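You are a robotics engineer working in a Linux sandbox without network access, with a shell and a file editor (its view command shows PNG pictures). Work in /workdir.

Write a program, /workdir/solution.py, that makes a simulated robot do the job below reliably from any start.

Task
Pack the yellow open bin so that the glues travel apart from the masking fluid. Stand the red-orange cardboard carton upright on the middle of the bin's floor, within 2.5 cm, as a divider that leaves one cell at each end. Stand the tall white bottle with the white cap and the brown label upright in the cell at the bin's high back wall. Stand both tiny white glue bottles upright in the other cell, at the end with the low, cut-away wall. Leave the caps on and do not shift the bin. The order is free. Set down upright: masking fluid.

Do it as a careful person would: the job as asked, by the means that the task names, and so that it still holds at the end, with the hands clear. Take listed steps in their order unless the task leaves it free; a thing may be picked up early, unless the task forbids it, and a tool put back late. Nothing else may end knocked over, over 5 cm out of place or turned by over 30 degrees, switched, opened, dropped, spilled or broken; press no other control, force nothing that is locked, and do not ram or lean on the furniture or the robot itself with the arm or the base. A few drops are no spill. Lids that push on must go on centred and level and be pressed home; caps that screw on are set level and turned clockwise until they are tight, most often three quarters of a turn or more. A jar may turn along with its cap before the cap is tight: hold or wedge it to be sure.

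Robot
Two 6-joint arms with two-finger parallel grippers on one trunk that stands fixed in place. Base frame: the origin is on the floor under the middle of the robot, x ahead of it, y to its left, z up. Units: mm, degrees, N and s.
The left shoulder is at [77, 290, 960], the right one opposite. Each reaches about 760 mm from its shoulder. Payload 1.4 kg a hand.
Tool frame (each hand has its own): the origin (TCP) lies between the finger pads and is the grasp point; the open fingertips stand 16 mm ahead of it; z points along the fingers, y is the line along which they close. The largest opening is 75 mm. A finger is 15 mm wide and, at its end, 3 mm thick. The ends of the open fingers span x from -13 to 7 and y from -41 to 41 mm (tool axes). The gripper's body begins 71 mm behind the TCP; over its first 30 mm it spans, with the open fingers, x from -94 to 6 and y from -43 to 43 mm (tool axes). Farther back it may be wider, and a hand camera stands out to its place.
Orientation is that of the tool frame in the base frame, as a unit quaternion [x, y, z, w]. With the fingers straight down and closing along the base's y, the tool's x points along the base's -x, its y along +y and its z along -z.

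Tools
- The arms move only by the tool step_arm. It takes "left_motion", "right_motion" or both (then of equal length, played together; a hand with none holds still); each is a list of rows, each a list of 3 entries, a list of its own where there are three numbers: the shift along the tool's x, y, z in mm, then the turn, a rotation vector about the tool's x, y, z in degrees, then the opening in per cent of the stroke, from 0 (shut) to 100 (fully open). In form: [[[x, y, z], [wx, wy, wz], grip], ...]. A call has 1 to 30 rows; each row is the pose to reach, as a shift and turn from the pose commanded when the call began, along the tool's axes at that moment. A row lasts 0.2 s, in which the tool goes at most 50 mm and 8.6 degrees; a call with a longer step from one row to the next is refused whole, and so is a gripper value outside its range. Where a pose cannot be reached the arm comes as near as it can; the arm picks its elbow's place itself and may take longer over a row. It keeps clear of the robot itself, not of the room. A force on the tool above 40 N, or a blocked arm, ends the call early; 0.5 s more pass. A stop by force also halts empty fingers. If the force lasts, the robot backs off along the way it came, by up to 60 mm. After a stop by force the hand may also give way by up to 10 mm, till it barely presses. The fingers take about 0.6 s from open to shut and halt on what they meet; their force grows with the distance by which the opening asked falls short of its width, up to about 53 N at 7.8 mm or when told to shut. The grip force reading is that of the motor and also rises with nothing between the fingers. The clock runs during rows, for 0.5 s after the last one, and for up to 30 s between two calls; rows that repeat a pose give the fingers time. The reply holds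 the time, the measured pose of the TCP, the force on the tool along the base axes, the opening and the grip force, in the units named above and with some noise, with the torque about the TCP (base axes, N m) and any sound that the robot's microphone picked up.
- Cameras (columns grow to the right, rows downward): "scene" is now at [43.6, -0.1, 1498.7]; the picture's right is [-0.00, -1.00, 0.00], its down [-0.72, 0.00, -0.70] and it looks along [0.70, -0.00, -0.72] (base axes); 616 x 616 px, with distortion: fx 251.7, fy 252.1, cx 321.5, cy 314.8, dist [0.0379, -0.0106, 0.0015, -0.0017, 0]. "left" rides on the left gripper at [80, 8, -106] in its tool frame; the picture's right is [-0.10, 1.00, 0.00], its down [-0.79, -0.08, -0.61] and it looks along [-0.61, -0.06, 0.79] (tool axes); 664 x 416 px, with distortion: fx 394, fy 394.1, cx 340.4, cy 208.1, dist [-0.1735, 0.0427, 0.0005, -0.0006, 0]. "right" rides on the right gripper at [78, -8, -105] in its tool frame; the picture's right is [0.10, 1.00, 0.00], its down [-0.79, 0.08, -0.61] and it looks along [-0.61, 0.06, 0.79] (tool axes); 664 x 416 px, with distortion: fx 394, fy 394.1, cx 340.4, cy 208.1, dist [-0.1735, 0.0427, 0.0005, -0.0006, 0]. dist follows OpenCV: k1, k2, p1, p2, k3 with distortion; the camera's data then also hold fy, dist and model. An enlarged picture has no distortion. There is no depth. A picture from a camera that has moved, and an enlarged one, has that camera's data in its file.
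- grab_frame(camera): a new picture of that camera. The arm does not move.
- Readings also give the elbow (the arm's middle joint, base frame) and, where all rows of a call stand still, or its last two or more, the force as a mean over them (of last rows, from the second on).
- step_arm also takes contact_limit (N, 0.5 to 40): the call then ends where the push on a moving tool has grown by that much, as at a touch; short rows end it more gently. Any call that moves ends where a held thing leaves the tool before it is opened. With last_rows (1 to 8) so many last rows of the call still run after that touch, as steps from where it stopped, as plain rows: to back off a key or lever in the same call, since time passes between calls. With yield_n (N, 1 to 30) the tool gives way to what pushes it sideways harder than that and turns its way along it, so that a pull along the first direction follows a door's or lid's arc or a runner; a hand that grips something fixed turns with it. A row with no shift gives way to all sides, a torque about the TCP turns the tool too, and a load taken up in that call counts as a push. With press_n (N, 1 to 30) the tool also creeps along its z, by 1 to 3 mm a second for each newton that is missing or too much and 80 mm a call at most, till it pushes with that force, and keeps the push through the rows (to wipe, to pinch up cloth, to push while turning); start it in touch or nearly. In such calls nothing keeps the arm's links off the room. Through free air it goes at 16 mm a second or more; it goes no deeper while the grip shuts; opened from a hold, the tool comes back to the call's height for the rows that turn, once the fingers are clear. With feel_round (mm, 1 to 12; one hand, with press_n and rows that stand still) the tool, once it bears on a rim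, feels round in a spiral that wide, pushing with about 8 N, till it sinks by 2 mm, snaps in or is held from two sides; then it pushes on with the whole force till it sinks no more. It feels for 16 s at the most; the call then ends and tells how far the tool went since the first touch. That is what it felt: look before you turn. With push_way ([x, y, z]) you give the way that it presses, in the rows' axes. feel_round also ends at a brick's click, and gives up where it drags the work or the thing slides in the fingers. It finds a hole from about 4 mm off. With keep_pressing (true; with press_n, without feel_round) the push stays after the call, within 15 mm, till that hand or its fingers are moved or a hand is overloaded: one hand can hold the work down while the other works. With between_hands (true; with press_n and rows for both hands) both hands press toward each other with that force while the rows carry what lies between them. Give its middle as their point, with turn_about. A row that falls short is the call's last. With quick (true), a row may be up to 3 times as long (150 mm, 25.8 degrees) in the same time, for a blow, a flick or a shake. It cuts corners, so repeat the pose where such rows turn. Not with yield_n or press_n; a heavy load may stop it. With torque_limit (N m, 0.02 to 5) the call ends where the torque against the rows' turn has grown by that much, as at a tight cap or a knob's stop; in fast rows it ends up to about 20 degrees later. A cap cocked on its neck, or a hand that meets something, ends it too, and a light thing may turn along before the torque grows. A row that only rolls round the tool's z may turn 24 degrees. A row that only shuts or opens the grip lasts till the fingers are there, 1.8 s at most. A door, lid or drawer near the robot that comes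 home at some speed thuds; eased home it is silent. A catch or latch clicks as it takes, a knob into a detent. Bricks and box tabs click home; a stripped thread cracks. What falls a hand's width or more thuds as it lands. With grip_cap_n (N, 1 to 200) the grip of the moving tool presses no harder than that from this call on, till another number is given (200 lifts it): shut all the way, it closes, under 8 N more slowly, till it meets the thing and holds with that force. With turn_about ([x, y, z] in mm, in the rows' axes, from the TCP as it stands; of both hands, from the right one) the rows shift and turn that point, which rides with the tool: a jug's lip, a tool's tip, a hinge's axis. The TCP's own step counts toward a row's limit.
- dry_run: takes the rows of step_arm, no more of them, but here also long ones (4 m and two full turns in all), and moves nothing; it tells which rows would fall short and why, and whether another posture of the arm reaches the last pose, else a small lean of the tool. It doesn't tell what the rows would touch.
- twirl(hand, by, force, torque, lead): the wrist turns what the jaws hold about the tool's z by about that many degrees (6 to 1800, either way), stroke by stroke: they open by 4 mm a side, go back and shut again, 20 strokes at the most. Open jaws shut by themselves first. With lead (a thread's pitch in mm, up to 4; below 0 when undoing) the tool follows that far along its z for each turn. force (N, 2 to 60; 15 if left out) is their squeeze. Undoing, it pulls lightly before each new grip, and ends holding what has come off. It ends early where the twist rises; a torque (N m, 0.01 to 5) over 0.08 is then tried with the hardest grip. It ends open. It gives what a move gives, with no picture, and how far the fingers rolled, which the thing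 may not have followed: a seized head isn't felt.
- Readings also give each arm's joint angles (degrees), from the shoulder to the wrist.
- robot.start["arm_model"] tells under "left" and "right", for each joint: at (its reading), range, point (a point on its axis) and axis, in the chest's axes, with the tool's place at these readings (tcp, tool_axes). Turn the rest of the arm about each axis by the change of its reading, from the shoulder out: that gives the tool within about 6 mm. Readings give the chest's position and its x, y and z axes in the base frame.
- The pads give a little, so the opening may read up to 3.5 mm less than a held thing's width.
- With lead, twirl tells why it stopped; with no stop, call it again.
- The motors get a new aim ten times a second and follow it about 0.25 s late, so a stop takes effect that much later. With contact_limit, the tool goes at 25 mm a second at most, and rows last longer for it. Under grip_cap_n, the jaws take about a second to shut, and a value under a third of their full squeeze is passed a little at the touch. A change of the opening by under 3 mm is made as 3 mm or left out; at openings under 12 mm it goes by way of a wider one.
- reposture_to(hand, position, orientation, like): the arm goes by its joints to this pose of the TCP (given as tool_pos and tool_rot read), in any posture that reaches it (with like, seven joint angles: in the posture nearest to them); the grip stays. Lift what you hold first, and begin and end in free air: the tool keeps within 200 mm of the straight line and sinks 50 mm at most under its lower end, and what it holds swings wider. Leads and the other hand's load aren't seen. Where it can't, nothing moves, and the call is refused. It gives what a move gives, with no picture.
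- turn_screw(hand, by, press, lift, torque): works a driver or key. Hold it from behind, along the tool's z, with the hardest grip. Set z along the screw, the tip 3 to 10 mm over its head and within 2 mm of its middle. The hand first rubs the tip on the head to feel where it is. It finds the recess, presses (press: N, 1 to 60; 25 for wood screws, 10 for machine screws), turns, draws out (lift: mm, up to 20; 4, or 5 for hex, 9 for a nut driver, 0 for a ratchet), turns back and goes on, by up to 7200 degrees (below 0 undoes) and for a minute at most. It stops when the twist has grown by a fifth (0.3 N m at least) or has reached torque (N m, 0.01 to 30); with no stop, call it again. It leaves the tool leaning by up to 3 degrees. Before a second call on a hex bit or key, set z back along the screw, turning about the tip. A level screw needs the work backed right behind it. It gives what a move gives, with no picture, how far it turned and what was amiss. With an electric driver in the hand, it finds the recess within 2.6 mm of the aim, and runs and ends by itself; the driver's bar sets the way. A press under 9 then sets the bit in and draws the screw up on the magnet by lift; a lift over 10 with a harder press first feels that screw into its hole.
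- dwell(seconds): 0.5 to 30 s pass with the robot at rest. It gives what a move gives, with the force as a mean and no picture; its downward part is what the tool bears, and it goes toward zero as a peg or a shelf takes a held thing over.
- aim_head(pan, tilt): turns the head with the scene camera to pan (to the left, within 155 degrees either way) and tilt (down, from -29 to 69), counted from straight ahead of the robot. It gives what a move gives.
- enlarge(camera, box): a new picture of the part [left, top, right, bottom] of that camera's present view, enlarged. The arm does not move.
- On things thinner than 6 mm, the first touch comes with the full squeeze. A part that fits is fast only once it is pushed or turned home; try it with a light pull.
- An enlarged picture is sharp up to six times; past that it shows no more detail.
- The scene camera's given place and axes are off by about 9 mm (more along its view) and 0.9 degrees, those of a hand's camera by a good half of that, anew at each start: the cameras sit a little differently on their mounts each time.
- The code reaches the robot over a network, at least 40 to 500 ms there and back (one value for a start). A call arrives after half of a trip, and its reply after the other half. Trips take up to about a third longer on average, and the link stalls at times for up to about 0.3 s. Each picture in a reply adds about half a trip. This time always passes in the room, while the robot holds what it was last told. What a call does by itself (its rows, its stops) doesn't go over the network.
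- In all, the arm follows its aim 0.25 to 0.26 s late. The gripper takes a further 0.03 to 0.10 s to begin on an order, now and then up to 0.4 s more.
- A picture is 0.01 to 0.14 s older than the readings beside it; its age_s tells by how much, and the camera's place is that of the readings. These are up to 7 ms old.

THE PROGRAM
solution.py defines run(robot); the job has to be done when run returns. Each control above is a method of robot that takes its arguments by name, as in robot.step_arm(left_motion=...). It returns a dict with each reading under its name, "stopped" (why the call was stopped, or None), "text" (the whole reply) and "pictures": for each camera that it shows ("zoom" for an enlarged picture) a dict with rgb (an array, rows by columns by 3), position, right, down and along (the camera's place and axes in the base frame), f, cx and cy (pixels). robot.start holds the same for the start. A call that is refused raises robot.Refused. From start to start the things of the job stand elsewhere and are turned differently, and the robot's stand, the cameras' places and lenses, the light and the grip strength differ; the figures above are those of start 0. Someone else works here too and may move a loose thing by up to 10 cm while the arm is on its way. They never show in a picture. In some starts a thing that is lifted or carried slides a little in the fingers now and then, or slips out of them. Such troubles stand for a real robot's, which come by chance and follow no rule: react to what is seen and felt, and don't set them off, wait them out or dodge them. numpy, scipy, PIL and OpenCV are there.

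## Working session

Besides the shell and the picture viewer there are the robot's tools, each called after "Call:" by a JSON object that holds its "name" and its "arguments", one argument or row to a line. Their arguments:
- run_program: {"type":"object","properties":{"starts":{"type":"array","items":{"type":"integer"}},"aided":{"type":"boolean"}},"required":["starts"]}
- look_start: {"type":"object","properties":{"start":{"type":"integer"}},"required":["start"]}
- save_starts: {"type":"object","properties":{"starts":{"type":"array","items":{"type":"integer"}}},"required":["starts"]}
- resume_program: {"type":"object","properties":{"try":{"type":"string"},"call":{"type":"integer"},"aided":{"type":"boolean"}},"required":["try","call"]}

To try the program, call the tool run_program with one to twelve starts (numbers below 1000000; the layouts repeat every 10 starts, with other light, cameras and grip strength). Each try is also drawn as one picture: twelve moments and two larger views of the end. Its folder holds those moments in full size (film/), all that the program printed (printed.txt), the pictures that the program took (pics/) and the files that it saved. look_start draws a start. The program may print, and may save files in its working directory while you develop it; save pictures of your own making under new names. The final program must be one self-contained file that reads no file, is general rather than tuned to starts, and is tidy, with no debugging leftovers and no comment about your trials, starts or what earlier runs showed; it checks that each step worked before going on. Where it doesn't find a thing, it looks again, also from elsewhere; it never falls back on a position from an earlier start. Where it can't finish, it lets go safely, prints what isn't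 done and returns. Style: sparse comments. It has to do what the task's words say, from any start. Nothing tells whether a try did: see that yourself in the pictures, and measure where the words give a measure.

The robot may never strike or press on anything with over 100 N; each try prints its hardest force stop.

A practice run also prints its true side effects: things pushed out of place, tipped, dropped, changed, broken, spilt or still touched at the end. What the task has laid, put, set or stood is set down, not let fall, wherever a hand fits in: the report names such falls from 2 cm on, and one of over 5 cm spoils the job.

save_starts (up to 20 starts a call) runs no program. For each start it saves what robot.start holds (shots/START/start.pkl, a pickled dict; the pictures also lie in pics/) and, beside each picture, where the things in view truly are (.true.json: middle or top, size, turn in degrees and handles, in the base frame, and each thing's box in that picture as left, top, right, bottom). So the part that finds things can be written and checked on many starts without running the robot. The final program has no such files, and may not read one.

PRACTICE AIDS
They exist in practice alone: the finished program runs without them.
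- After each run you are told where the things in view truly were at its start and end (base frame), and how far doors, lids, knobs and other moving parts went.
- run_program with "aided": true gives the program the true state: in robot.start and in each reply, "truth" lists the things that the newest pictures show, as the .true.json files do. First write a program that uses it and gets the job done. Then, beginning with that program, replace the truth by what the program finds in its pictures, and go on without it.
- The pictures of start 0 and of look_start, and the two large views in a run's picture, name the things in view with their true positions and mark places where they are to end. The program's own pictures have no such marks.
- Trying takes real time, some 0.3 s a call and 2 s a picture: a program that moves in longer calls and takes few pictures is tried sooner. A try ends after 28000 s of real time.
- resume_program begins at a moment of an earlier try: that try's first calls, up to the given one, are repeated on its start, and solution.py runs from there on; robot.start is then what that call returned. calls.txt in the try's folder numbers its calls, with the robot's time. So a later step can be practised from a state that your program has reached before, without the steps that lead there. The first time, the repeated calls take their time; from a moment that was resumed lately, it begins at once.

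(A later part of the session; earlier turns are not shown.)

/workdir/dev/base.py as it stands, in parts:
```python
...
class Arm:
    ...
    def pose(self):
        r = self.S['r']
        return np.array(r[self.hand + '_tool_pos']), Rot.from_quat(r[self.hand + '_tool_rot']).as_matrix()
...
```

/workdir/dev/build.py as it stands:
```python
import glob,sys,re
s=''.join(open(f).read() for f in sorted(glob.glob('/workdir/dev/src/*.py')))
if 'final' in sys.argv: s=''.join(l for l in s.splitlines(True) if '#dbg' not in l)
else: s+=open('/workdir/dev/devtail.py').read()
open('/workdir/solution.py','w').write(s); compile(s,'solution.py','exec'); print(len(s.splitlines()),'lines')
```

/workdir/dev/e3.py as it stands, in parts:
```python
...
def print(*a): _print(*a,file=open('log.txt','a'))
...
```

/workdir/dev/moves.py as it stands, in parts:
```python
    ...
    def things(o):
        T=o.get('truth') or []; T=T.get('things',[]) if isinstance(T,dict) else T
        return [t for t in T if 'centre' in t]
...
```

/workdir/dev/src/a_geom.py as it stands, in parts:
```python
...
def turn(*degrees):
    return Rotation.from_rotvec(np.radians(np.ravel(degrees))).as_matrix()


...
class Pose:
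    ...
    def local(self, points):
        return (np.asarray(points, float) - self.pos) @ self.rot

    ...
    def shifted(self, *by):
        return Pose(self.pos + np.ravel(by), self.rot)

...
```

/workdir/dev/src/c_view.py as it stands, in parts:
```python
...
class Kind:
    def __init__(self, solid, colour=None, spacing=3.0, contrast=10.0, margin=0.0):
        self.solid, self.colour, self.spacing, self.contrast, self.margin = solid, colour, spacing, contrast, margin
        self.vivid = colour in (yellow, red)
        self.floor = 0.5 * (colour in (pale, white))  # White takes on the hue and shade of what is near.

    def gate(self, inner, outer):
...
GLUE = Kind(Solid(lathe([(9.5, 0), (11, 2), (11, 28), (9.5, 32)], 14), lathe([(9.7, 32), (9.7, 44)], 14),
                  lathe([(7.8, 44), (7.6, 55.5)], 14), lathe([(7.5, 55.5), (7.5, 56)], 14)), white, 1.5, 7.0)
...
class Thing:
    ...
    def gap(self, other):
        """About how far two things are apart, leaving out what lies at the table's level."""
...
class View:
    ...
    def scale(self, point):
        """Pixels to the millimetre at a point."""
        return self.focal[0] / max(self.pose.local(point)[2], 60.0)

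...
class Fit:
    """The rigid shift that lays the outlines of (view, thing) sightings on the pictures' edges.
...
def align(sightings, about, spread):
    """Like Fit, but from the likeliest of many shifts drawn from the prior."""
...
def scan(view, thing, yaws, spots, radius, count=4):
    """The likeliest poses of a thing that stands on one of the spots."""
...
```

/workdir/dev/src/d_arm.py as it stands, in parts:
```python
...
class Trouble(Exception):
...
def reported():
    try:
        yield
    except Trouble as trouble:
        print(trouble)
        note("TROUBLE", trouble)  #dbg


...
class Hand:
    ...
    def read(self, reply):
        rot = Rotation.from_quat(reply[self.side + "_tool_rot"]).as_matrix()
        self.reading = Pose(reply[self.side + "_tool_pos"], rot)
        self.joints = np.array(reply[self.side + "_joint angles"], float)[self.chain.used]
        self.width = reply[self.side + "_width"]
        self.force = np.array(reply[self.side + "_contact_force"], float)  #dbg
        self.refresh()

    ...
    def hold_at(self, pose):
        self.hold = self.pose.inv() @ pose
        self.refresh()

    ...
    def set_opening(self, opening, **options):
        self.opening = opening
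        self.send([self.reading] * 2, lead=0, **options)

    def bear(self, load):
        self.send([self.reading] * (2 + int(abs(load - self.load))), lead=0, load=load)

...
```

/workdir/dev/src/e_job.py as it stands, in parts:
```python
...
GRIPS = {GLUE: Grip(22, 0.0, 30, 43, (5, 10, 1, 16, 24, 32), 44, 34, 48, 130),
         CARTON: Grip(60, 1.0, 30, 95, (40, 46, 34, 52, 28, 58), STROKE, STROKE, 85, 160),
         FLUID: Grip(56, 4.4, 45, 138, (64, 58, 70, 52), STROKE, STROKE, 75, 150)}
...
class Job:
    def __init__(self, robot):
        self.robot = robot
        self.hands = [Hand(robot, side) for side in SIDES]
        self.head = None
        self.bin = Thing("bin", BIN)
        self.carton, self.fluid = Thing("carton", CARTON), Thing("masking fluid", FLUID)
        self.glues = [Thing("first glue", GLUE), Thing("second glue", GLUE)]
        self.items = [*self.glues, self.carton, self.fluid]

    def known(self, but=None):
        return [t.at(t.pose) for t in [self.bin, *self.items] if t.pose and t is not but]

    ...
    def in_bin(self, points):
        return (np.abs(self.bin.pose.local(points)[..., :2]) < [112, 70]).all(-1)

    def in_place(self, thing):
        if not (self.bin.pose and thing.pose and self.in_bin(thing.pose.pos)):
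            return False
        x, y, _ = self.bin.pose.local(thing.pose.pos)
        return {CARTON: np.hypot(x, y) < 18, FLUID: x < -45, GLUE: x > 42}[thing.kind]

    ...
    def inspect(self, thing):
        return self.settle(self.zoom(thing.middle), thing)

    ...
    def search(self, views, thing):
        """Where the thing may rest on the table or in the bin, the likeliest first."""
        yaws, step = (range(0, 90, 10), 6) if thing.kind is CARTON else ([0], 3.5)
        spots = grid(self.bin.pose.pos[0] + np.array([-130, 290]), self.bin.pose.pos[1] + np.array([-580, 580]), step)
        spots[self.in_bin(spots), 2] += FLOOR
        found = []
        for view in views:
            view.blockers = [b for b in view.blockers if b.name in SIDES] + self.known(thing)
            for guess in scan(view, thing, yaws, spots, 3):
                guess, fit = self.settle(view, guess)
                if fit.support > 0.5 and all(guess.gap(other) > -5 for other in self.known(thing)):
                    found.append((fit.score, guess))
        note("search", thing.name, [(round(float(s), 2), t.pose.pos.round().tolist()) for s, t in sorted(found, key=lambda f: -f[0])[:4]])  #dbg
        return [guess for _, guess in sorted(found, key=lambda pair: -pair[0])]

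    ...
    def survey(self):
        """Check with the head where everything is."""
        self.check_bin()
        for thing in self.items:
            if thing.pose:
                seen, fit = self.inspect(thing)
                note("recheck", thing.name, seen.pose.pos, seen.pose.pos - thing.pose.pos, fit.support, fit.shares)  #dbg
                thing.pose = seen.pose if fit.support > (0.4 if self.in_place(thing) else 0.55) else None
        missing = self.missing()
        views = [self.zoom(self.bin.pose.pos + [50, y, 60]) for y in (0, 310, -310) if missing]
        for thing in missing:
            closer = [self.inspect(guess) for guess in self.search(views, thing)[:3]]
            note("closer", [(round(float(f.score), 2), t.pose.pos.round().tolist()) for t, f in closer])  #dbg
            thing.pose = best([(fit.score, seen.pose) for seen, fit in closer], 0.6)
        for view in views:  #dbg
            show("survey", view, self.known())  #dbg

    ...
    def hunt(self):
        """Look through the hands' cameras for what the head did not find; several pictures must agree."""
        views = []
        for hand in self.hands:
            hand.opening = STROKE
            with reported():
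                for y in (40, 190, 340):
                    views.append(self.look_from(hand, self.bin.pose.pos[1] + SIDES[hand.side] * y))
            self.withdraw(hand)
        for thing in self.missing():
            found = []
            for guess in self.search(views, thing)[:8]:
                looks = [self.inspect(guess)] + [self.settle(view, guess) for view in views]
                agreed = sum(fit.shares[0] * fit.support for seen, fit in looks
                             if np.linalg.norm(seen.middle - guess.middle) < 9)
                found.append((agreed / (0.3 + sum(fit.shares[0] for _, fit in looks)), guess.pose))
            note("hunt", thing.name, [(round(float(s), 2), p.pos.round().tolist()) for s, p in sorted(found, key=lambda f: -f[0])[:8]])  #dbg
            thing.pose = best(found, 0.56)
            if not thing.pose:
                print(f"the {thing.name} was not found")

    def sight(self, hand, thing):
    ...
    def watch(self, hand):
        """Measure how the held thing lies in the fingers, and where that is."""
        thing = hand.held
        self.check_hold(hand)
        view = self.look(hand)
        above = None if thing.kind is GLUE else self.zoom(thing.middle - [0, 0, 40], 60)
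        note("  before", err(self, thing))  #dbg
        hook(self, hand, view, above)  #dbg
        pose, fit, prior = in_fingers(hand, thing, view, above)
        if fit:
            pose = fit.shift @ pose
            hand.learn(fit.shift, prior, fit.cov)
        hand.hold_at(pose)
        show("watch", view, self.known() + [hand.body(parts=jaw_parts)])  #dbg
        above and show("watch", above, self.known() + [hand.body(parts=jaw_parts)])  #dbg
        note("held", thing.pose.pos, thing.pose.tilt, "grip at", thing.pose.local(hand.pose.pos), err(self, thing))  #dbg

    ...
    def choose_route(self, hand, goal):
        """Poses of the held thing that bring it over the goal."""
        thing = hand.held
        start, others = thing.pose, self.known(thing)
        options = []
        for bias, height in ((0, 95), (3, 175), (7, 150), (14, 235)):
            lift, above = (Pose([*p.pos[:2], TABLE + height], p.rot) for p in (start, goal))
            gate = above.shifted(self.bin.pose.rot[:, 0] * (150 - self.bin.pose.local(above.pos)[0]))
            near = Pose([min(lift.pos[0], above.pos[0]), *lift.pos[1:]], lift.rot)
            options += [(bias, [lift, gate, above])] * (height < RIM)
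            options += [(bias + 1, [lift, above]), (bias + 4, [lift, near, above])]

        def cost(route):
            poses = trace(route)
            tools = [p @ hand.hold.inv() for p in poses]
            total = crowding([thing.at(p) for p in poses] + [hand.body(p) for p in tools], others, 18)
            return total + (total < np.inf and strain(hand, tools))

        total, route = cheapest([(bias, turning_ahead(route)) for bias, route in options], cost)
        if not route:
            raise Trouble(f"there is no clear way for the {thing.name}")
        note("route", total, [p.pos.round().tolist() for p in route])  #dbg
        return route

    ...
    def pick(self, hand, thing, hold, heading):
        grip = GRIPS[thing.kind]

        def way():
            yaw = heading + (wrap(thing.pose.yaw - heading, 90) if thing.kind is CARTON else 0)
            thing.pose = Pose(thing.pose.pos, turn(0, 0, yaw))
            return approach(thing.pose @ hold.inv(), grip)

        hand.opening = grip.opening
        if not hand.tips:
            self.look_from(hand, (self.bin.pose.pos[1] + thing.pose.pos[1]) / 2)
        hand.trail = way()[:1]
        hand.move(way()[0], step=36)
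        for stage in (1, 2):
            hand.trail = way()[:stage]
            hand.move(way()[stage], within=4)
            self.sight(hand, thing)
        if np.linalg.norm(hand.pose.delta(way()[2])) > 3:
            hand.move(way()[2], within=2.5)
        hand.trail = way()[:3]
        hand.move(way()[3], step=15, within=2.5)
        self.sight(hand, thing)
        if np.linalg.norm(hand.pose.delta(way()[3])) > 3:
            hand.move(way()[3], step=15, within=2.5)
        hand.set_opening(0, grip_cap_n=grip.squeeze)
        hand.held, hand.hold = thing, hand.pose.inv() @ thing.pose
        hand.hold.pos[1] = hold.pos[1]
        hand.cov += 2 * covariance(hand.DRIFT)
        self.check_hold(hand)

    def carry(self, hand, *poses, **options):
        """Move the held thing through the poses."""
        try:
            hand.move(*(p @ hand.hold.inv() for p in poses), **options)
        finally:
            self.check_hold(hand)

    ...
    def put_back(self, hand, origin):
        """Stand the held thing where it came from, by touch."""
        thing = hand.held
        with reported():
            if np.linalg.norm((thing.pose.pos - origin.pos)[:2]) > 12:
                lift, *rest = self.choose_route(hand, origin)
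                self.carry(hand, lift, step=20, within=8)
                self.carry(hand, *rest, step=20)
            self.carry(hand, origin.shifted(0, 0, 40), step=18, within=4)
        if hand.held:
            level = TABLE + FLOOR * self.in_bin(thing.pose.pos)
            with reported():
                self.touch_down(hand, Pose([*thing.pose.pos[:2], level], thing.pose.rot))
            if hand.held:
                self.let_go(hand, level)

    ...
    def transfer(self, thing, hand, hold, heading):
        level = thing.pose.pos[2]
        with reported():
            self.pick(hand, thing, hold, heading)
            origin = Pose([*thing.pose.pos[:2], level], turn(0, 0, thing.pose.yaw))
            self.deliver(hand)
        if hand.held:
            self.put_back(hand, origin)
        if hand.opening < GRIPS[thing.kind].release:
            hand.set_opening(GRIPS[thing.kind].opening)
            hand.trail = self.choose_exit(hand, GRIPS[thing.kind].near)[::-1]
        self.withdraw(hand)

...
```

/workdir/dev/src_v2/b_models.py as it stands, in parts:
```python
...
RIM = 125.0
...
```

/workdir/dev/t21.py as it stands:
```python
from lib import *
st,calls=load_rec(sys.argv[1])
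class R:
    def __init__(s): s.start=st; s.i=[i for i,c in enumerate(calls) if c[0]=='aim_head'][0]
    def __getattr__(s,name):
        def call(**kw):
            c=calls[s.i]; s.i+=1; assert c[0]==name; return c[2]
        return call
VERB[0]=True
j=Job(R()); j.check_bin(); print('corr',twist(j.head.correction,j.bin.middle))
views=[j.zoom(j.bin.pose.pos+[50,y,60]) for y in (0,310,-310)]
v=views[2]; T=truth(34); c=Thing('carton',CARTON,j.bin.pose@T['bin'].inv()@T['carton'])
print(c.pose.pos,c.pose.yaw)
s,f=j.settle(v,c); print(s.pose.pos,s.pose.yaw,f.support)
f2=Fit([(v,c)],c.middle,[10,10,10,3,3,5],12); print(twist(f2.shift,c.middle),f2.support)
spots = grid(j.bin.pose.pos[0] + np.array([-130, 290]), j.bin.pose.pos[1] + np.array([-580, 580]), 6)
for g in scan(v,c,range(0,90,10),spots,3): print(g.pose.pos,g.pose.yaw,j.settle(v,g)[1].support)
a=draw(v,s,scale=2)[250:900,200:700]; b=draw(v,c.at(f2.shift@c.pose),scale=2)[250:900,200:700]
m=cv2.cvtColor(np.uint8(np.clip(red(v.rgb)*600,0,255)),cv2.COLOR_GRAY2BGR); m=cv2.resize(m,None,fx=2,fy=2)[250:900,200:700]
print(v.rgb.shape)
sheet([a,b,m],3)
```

View /workdir/dev/m0.png

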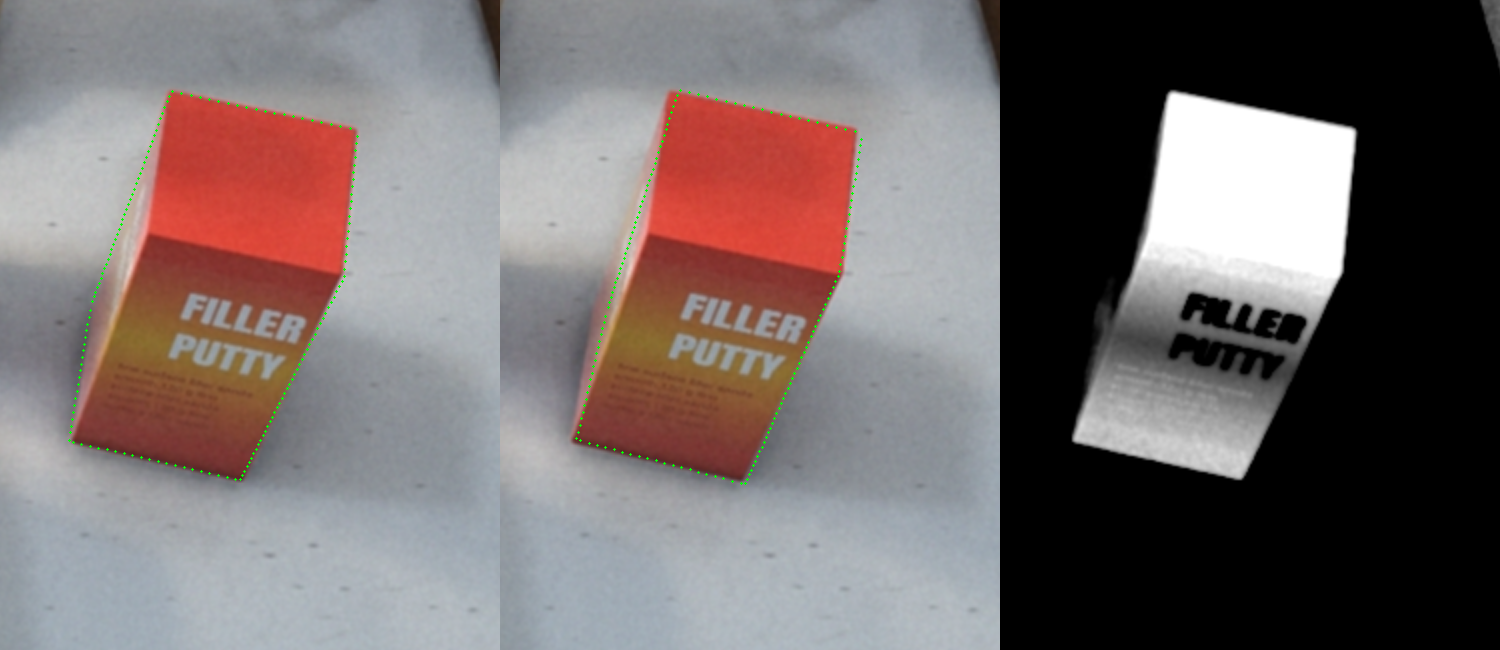

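```bash
cd /workdir/dev && cat >> t21.py <<'EOF'
import time
g=scan(v,c,range(0,90,10),spots,3)
for gg in g:
    t0=time.time(); f=align([(v,gg)],gg.middle,[4,4,.3,.1,.1,6]); p=f.shift@gg.pose; print('align',p.pos,p.yaw,f.support,time.time()-t0)
for r in (4,6,8,10,13):
    f=Fit([(v,g[0])],g[0].middle,[4,4,.3,.1,.1,6],r); p=f.shift@g[0].pose; print('reach',r,p.pos,p.yaw,f.support)
print(v.scale(c.middle))
EOF
python t21.py 016_start34 | tail -10; grep -h "^recheck carton" ../runs/01[2456]_start*/log.txt | sed -E 's/.*\] ([0-9.]+) \[.*/\1/' | sort -n | head -30 | tr '\n' ' '; echo; grep -h "^search carton" ../runs/01[2456]_start*/log.txt | cut -c1-120 | sort | head -8;  grep -h "^bin 0" ../runs/01[2456]_start*/log.txt | sort | head -8 | tr '\n' ' '; for k in "first glue" "second glue" "masking"; do echo; echo $k; grep -h "^recheck $k" ../runs/01[246]_start*/log.txt | sed -E 's/.*\] ([0-9.]+) \[.*/\1/' | sort -n | head -20 | tr '\n' ' '; done
```

```text
align [ 520.5 -244.8  740. ] 70.43667682239104 0.47014112209838493 0.1779327392578125
align [ 540.  -255.5  740. ] 71.76133212130522 0.28965541909431586 0.11618351936340332
align [ 697.6 -396.   740. ] 58.17683478821116 0.37570847319159284 0.11380720138549805
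align [ 713.9 -406.4  740. ] 58.51313933058298 0.403762644931057 0.10520601272583008
reach 4 [ 520.7 -245.7  740. ] 68.89345196098893 0.4522840896485516
reach 6 [ 520.5 -246.1  740. ] 68.0058174984991 0.45474471217052503
reach 8 [ 520.6 -244.9  740. ] 70.32945996034464 0.46990356253253956
reach 10 [ 520.6 -244.9  740. ] 70.32923230439675 0.46142358824376395
reach 13 [ 520.6 -244.9  740. ] 70.34123737262298 0.45758194247317313
1.4804665800440375
0.0 0.03 0.05 0.09 0.47 0.48 0.51 0.51 0.55 0.56 0.56 0.57 0.58 0.59 0.59 0.59 0.6 0.6 0.61 0.61 0.62 0.62 0.63 0.63 0.63 0.65 0.68 0.7 0.72 0.72 
search carton [(0.72, [540.0, -235.0, 740.0]), (0.67, [539.0, -235.0, 740.0])]
search carton [(0.73, [465.0, -358.0, 740.0]), (0.72, [465.0, -358.0, 740.0])]
search carton [(0.73, [523.0, -226.0, 740.0])]
search carton [(0.73, [523.0, -226.0, 740.0])]
search carton [(0.81, [451.0, -213.0, 740.0])]
search carton [(0.81, [451.0, -213.0, 740.0])]
search carton [(0.82, [455.0, -247.0, 740.0]), (0.7, [455.0, -247.0, 740.0]), (0.45, [500.0, -270.0, 740.0])]
search carton [(0.83, [412.0, -365.0, 740.0]), (0.83, [413.0, -365.0, 740.0])]
bin 0.65 bin 0.66 bin 0.67 bin 0.68 bin 0.69 bin 0.7 bin 0.72 bin 0.72 
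first glue
0.62 0.63 0.63 0.63 0.64 0.64 0.65 0.66 0.66 0.66 0.67 0.68 0.69 0.71 0.71 0.72 0.72 0.72 0.72 0.72 
second glue
0.53 0.53 0.55 0.55 0.56 0.56 0.56 0.57 0.58 0.59 0.62 0.62 0.64 0.64 0.64 0.65 0.65 0.65 0.66 0.66 
masking
0.17 0.23 0.54 0.56 0.58 0.59 0.59 0.6 0.6 0.61 0.62 0.63 0.66 0.66 0.66 0.67 0.67 0.67 0.68 0.68 
```

```bash
cd /workdir/dev && cat > ed.py <<'EOF'
def edit(p,pairs):
    s=open('/workdir/dev/src/'+p).read()
    for a,b in pairs:
        assert s.count(a)==1,(p,s.count(a),a); s=s.replace(a,b)
    open('/workdir/dev/src/'+p,'w').write(s)
EOF
python - <<'EOF'
from ed import edit
edit('c_view.py',[('''        self.vivid = colour in (yellow, red)
''','''        self.vivid = colour in (yellow, red)
        self.enough = 0.45 if self.vivid else 0.6  # The share of its outline that tells it from other things.
''')])
edit('e_job.py',[
('''        self.items = [*self.glues, self.carton, self.fluid]
''','''        self.items = [*self.glues, self.carton, self.fluid]
        self.unseen = set()  # What only the hands' cameras could make out.
'''),
("if fit.support > 0.5 and all(guess.gap(other) > -5 for other in self.known(thing)):",
 "if fit.support > thing.kind.enough - 0.1 and all(guess.gap(other) > -5 for other in self.known(thing)):"),
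('''            if thing.pose:
                seen, fit = self.inspect(thing)
''','''            if thing.pose and thing not in self.unseen:
                seen, fit = self.inspect(thing)
'''),
('''                thing.pose = seen.pose if fit.support > (0.4 if self.in_place(thing) else 0.55) else None
''','''                needed = thing.kind.enough - (0.2 if self.in_place(thing) else 0.05)
                thing.pose = seen.pose if fit.support > needed else None
'''),
("for seen, fit in closer], 0.6)","for seen, fit in closer], thing.kind.enough)"),
('''            if not thing.pose:
                print(f"the {thing.name} was not found")
''','''            if thing.pose:
                self.unseen.add(thing)
            else:
                print(f"the {thing.name} was not found")
'''),
('''        level = thing.pose.pos[2]
        with reported():
''','''        level = thing.pose.pos[2]
        self.unseen.discard(thing)
        with reported():
'''),
('''        thing = hand.held
        if hand.width < 0.35 * GRIPS[thing.kind].width:
            hand.held, hand.load, thing.pose = None, 0.0, None
            raise Trouble(f"the {thing.name} is not in the fingers")
''','''        thing = hand.held
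        width = GRIPS[thing.kind].width
        if hand.width < 0.35 * width:
            hand.held, hand.load, thing.pose = None, 0.0, None
            raise Trouble(f"the {thing.name} is not in the fingers")
        if hand.load and hand.width < width - 12:
            hand.load = 0.0
            hand.hold_at(Pose(hand.pose.pos - 2 * thing.kind.solid.middle, turn(0, 0, thing.pose.yaw)))
            raise Trouble(f"the {thing.name} has slid down to its cap")
'''),
('''            gate = above.shifted(self.bin.pose.rot[:, 0] * (150 - self.bin.pose.local(above.pos)[0]))
            near = Pose([min(lift.pos[0], above.pos[0]), *lift.pos[1:]], lift.rot)
            options += [(bias, [lift, gate, above])] * (height < RIM)
            options += [(bias + 1, [lift, above]), (bias + 4, [lift, near, above])]
''','''            near = Pose([min(lift.pos[0], above.pos[0]), *lift.pos[1:]], lift.rot)
            options += [(bias + 1, [lift, above]), (bias + 4, [lift, near, above])]
            if thing.kind is GLUE and height < RIM and self.in_bin(goal.pos):
                gate = above.shifted(self.bin.pose.rot[:, 0] * (150 - self.bin.pose.local(above.pos)[0]))
                options.append((bias, [lift, gate, above]))
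'''),
('''        hand.set_opening(0, grip_cap_n=grip.squeeze)
''','''        hand.close(grip.squeeze)
'''),
('''            if np.linalg.norm((thing.pose.pos - origin.pos)[:2]) > 12:
''','''            if np.linalg.norm((thing.pose.pos - origin.pos)[:2]) > 25:
'''),
('''            self.carry(hand, origin.shifted(0, 0, 40), step=18, within=4)
''','''            if thing.pose.pos[2] > origin.pos[2] + 50:
                self.carry(hand, origin.shifted(0, 0, 40), step=18, within=4)
'''),
])
edit('d_arm.py',[('''    def bear(self, load):
''','''    def close(self, squeeze):
        """Shut the fingers and wait until they have halted."""
        for _ in range(4):
            before = self.width
            self.set_opening(0, grip_cap_n=squeeze)
            if before - self.width < 1.5:
                return

    def bear(self, load):
''')])
EOF
grep -n "def pick" -A32 src/e_job.py | tail -12; grep -h -B3 -A1 "left the tool" ../runs/01[2456]*/log.txt | cut -c1-175 | grep -v "^TROUBLE\|^--" | head -40
```

```text
435-        self.sight(hand, thing)
436-        if np.linalg.norm(hand.pose.delta(way()[3])) > 3:
437-            hand.move(way()[3], step=15, within=2.5)
438-        hand.close(grip.squeeze)
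439-        hand.held, hand.hold = thing, hand.pose.inv() @ thing.pose
440-        hand.hold.pos[1] = hold.pos[1]
441-        hand.cov += 2 * covariance(hand.DRIFT)
442-        self.check_hold(hand)
443-
444-    def carry(self, hand, *poses, **options):
445-        """Move the held thing through the poses."""
446-        try:
right 1 to [ 524.  -105.5  876.6] miss [ 0.8  0.9 -1.2 -0.  -0.1  0.1] F [ 2.7 -1.2 -3.1] w 74.5 None 241.3
right 2 to [ 524.  -105.5  876.1] miss [0.0, 0.0, -0.5, -0.0, 0.48, -0.37] F [-1.  -1.3 -0.2] w 54.5 None 242.7
right 6 to [ 525.5 -105.6  878.5] miss [ 1.4 -0.1  2.4  0.1 -0.4 -0.1] F [-2.2 -1.1 -4.7] w 54.3 None 244.8
right 4 to [544.5 -98.9 962. ] miss [17.8  6.3 49.2  3.1 -7.9 -0.1] F [0.2, 0.1, -0.5] w 0.3 stopped in row 4 (right hand): the held thing left the tool; the commanded pose is
PIC 67
right 2 to [572.  -64.4 879.9] miss [1.3 0.1 0.7 0.2 0.  0.1] F [ 2.7  2.7 -0.2] w 54.5 None 424.1
right 6 to [573.3 -64.6 881.4] miss [ 1.3 -0.2  1.6  0.3 -0.2  0.3] F [-3.1 -1.  -3.7] w 54.5 None 426.1
right 4 to [589.1 -57.5 963.1] miss [15.2  7.4 46.8  3.5 -6.8 -0.2] F [0.4, 0.0, -0.2] w 0.0 stopped in row 4 (right hand): the held thing left the tool; the commanded pose is
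right 1 to [ 529.1 -169.6  876.9] miss [0.06, -0.16, -0.1, -0.2, -0.06, -0.05] F [ 1.4  1.2 -2.3] w 74.8 None 211.1
right 2 to [ 529.2 -169.7  877. ] miss [0.1, -0.1, 0.2, 0.12, -0.07, 0.04] F [ 4.   2.  -0.9] w 55.0 None 212.2
right 6 to [ 529.6 -168.7  878.1] miss [0.5, 1.0, 1.0, 0.13, -0.3, 0.16] F [ 4.4  0.3 -4.4] w 55.2 None 214.4
right 4 to [ 544.4 -163.3  949.5] miss [15.   5.2 36.1  1.7 -6.8  0.9] F [-0.2, -0.3, 0.6] w 27.2 stopped in row 4 (right hand): the held thing left the tool; the commanded po
route 0.0 [[561.0, -160.0, 835.0], [530.0, 86.0, 835.0], [528.0, -170.0, 835.0]]
```

```bash
cd /workdir/dev && grep -H "left the tool" ../runs/*/log.txt | grep -v TROUBLE | cut -c9-150; grep -H "not in the fingers" ../runs/*/printed.txt | cut -c9-100; cat slides.py; python slides.py $(ls ../runs | grep -E '^01[1246]_') | grep -v stopped | cut -c1-150 | head -50
```

```text
010_start4/log.txt:right 17 to [ 553.2 -112.2 1014.7] miss [109.  -61.8 -14.4  -1.7  -0.1 -52.9] F [-0.7, -0.5, 0.0] w 16.8 stopped in row 5 (
012_start16/log.txt:right 4 to [544.5 -98.9 962. ] miss [17.8  6.3 49.2  3.1 -7.9 -0.1] F [0.2, 0.1, -0.5] w 0.3 stopped in row 4 (right hand)
015_start3/log.txt:right 4 to [589.1 -57.5 963.1] miss [15.2  7.4 46.8  3.5 -6.8 -0.2] F [0.4, 0.0, -0.2] w 0.0 stopped in row 4 (right hand):
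016_start32/log.txt:right 4 to [ 544.4 -163.3  949.5] miss [15.   5.2 36.1  1.7 -6.8  0.9] F [-0.2, -0.3, 0.6] w 27.2 stopped in row 4 (right 
010_start4/printed.txt:the masking fluid is not in the fingers
012_start16/printed.txt:the masking fluid is not in the fingers
015_start3/printed.txt:the masking fluid is not in the fingers
015_start3/printed.txt:the masking fluid is not in the fingers
from lib import *
for run in sys.argv[1:]:
    st,calls=load_rec(run); held={}; last={}
    pos={}
    for i,(n,kw,o) in enumerate(calls):
        T=o.get('truth') or []; T=T.get('things',[]) if isinstance(T,dict) else T
        for t in T:
            if t['name'] in('putty carton','masking fluid bottle','parts bin') and 'foot_top_z' in t or t['name']=='parts bin' and 'centre' in t:
                c=np.array(t['centre']); k=t['name']
                if k in pos and not any(held.get(s)==k for s in held) and np.linalg.norm(c-pos[k])>8: print(run,i,'MOVED',k,pos[k],c,t.get('tilt'))
                pos[k]=c
        if n!='step_arm': continue
        side='left' if 'left_motion' in kw else 'right'; w=o[side+'_width']
        P=Pose(o[side+'_tool_pos'],Rotation.from_quat(o[side+'_tool_rot']).as_matrix())
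        if 'grip_cap_n' in kw: held[side]='glue bottle' if w<30 else 'putty carton' if w>57 else 'masking fluid bottle'; last[side]=None
        elif kw[side+'_motion'][-1][2]>0: held[side]=None
        if o['stopped']: print(run,i,o['stopped'][:90],'z',P.pos[2])
        if held.get(side):
            c=[t for t in T if t['name']==held[side] and 'centre' in t]
            if not c: continue
            t=min(c,key=lambda t:np.linalg.norm(t['centre']-P.pos)); p=P.local(t['centre'])
            if last[side] is not None and (np.linalg.norm(p-last[side][0])>5 or abs(t['tilt']-last[side][1])>3):
                print(run,i,held[side],'rows',len(kw[side+'_motion']),'shift(world)',(P.rot@(p-last[side][0])).round(),'tool',(p-last[side][0]).round(),'tilt',last[side][1],t['tilt'],'foot',t['foot_top_z'][0]-740,'w',w)
            last[side]=(p,t['tilt'])
011_start3 23 glue bottle rows 30 shift(world) [ 3. -7. -3.] tool [-7. -2.  3.] tilt 0 4 foot 102.0 w 18.5
011_start3 60 glue bottle rows 23 shift(world) [ 0. -5.  1.] tool [-5. -0. -1.] tilt 0 1 foot 94.0 w 18.5
011_start3 92 putty carton rows 17 shift(world) [ 1.  4. -6.] tool [3. 4. 5.] tilt 1 1 foot 146.0 w 58.5
011_start3 132 masking fluid bottle rows 17 shift(world) [ -0.   1. -13.] tool [11.  0.  7.] tilt 0 2 foot 140.0 w 54.4
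011_start3 159 MOVED putty carton [430.  83. 806.] [480.  23. 806.] 0
011_start3 159 MOVED parts bin [432.  76. 802.] [483.  16. 802.] 0
011_start3 159 masking fluid bottle rows 22 shift(world) [ 7.  7. -5.] tool [-2.  5. 10.] tilt 1 5 foot 37.0 w 54.4
011_start3 160 MOVED putty carton [480.  23. 806.] [491.  20. 806.] 0
011_start3 160 MOVED parts bin [483.  16. 802.] [494.  13. 802.] 0
011_start4 30 glue bottle rows 25 shift(world) [-5. 14. -1.] tool [14. -4. -2.] tilt 0 1 foot 96.0 w 18.6
011_start4 54 glue bottle rows 23 shift(world) [-0. 10. -2.] tool [10.  1. -0.] tilt 0 1 foot 94.0 w 18.6
011_start7 23 glue bottle rows 25 shift(world) [ 3. -5. -1.] tool [-5.  3.  2.] tilt 0 2 foot 96.0 w 18.6
011_start7 51 glue bottle rows 23 shift(world) [ 2. -3. -6.] tool [-2.  2.  7.] tilt 0 2 foot 89.0 w 18.6
011_start7 80 putty carton rows 18 shift(world) [-0.  9. -0.] tool [-0.  9. -0.] tilt 0 2 foot 145.0 w 58.6
011_start7 117 masking fluid bottle rows 20 shift(world) [-2.  4. -6.] tool [4. 2. 6.] tilt 1 2 foot 148.0 w 55.0
011_start8 92 putty carton rows 4 shift(world) [  2.   2. -25.] tool [14.  1. 21.] tilt 0 8 foot 5.0 w 58.6
011_start8 95 putty carton rows 19 shift(world) [-0.  0. -3.] tool [2. 0. 2.] tilt 8 1 foot 152.0 w 58.6
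011_start9 24 glue bottle rows 25 shift(world) [ 3. -8. -3.] tool [-8.  2.  3.] tilt 0 1 foot 93.0 w 18.5
011_start9 51 glue bottle rows 22 shift(world) [ 0. -7. -2.] tool [-7. -1.  2.] tilt 1 2 foot 92.0 w 18.5
011_start9 79 putty carton rows 20 shift(world) [ 1. -4. -6.] tool [ 4. -4.  5.] tilt 1 1 foot 144.0 w 58.5
011_start9 117 masking fluid bottle rows 19 shift(world) [-6. -3.  4.] tool [-2.  5. -6.] tilt 1 1 foot 147.0 w 54.8
011_start9 118 masking fluid bottle rows 1 shift(world) [-1.  1. -6.] tool [5. 2. 3.] tilt 1 1 foot 139.0 w 54.0
012_start12 24 glue bottle rows 22 shift(world) [ 5. -3. -1.] tool [-4.  5.  0.] tilt 0 7 foot 102.0 w 18.6
012_start12 96 putty carton rows 13 shift(world) [-2.  9. -2.] tool [ 3.  9. -0.] tilt 0 0 foot 173.0 w 58.5
012_start12 131 masking fluid bottle rows 12 shift(world) [ 1.  5. -8.] tool [ 5. -2.  8.] tilt 1 2 foot 172.0 w 55.2
012_start13 25 glue bottle rows 26 shift(world) [ 3. -7. -3.] tool [-7. -2.  3.] tilt 1 5 foot 99.0 w 18.6
012_start13 28 glue bottle rows 3 shift(world) [-0. -1.  0.] tool [-1. -0. -0.] tilt 5 0 foot 99.0 w 18.6
012_start13 61 glue bottle rows 20 shift(world) [ 2. -7.  1.] tool [-7.  1. -0.] tilt 1 2 foot 93.0 w 18.6
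012_start13 106 putty carton rows 1 shift(world) [ 3. -1. -8.] tool [ 3. -1.  8.] tilt 1 2 foot 62.0 w 58.5
012_start14 26 glue bottle rows 22 shift(world) [-5. 13. -2.] tool [13. -5. -1.] tilt 0 2 foot 96.0 w 18.6
012_start14 52 glue bottle rows 21 shift(world) [-1. 11. -1.] tool [11. -0. -1.] tilt 0 1 foot 92.0 w 18.6
012_start15 97 putty carton rows 11 shift(world) [ 4. -7.  1.] tool [-3. -7.  2.] tilt 0 0 foot 178.0 w 58.7
012_start15 141 masking fluid bottle rows 14 shift(world) [-3. -5.  6.] tool [-3.  1. -8.] tilt 1 2 foot 176.0 w 55.3
012_start16 97 putty carton rows 13 shift(world) [ 4. -5. -2.] tool [-1. -5.  4.] tilt 1 1 foot 182.0 w 58.6
012_start16 136 masking fluid bottle rows 4 shift(world) [-14.  -4. -85.] tool [86.  2. 10.] tilt 0 0 foot 0.0 w 0.3
012_start16 163 masking fluid bottle rows 15 shift(world) [-5. -6.  3.] tool [-0.  4. -8.] tilt 1 2 foot 176.0 w 54.5
012_start17 26 glue bottle rows 22 shift(world) [ 3. -6. -1.] tool [-6.  3.  1.] tilt 1 2 foot 97.0 w 18.7
012_start17 56 glue bottle rows 20 shift(world) [ 3. -4. -3.] tool [-4.  3.  4.] tilt 0 2 foot 94.0 w 18.7
012_start17 89 putty carton rows 13 shift(world) [ 0.  9. -1.] tool [-1.  9.  0.] tilt 1 2 foot 171.0 w 58.5
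012_start17 131 masking fluid bottle rows 15 shift(world) [-1.  3. -5.] tool [4. 2. 5.] tilt 0 2 foot 177.0 w 55.0
012_start19 25 glue bottle rows 22 shift(world) [ 3. -9. -2.] tool [-9.  2.  2.] tilt 1 1 foot 95.0 w 18.5
012_start19 55 glue bottle rows 19 shift(world) [ 2. -5. -2.] tool [-5.  2.  2.] tilt 0 2 foot 93.0 w 18.5
012_start19 89 putty carton rows 13 shift(world) [ 3. -5. -5.] tool [ 3. -5.  5.] tilt 1 1 foot 170.0 w 58.6
012_start19 126 masking fluid bottle rows 14 shift(world) [-6. -4.  3.] tool [-1.  5. -6.] tilt 2 1 foot 176.0 w 54.4
014_start22 26 glue bottle rows 22 shift(world) [ 4. -3.  0.] tool [-3.  4.  0.] tilt 2 3 foot 101.0 w 18.5
014_start22 98 putty carton rows 13 shift(world) [-2. 10. -3.] tool [4. 9. 1.] tilt 0 1 foot 171.0 w 58.6
014_start22 138 masking fluid bottle rows 10 shift(world) [ 1.  4. -3.] tool [ 1. -0.  5.] tilt 1 2 foot 179.0 w 55.0
014_start23 27 glue bottle rows 26 shift(world) [ 4. -6. -2.] tool [-7. -0.  3.] tilt 1 3 foot 93.0 w 18.6
014_start23 56 glue bottle rows 20 shift(world) [ 1. -6.  0.] tool [-6.  1. -0.] tilt 1 2 foot 95.0 w 18.6
014_start24 27 glue bottle rows 22 shift(world) [-6. 13. -1.] tool [13. -5. -2.] tilt 1 2 foot 96.0 w 18.6
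```

```bash
cd /workdir/dev && python build.py
```

```text
1395 lines
```

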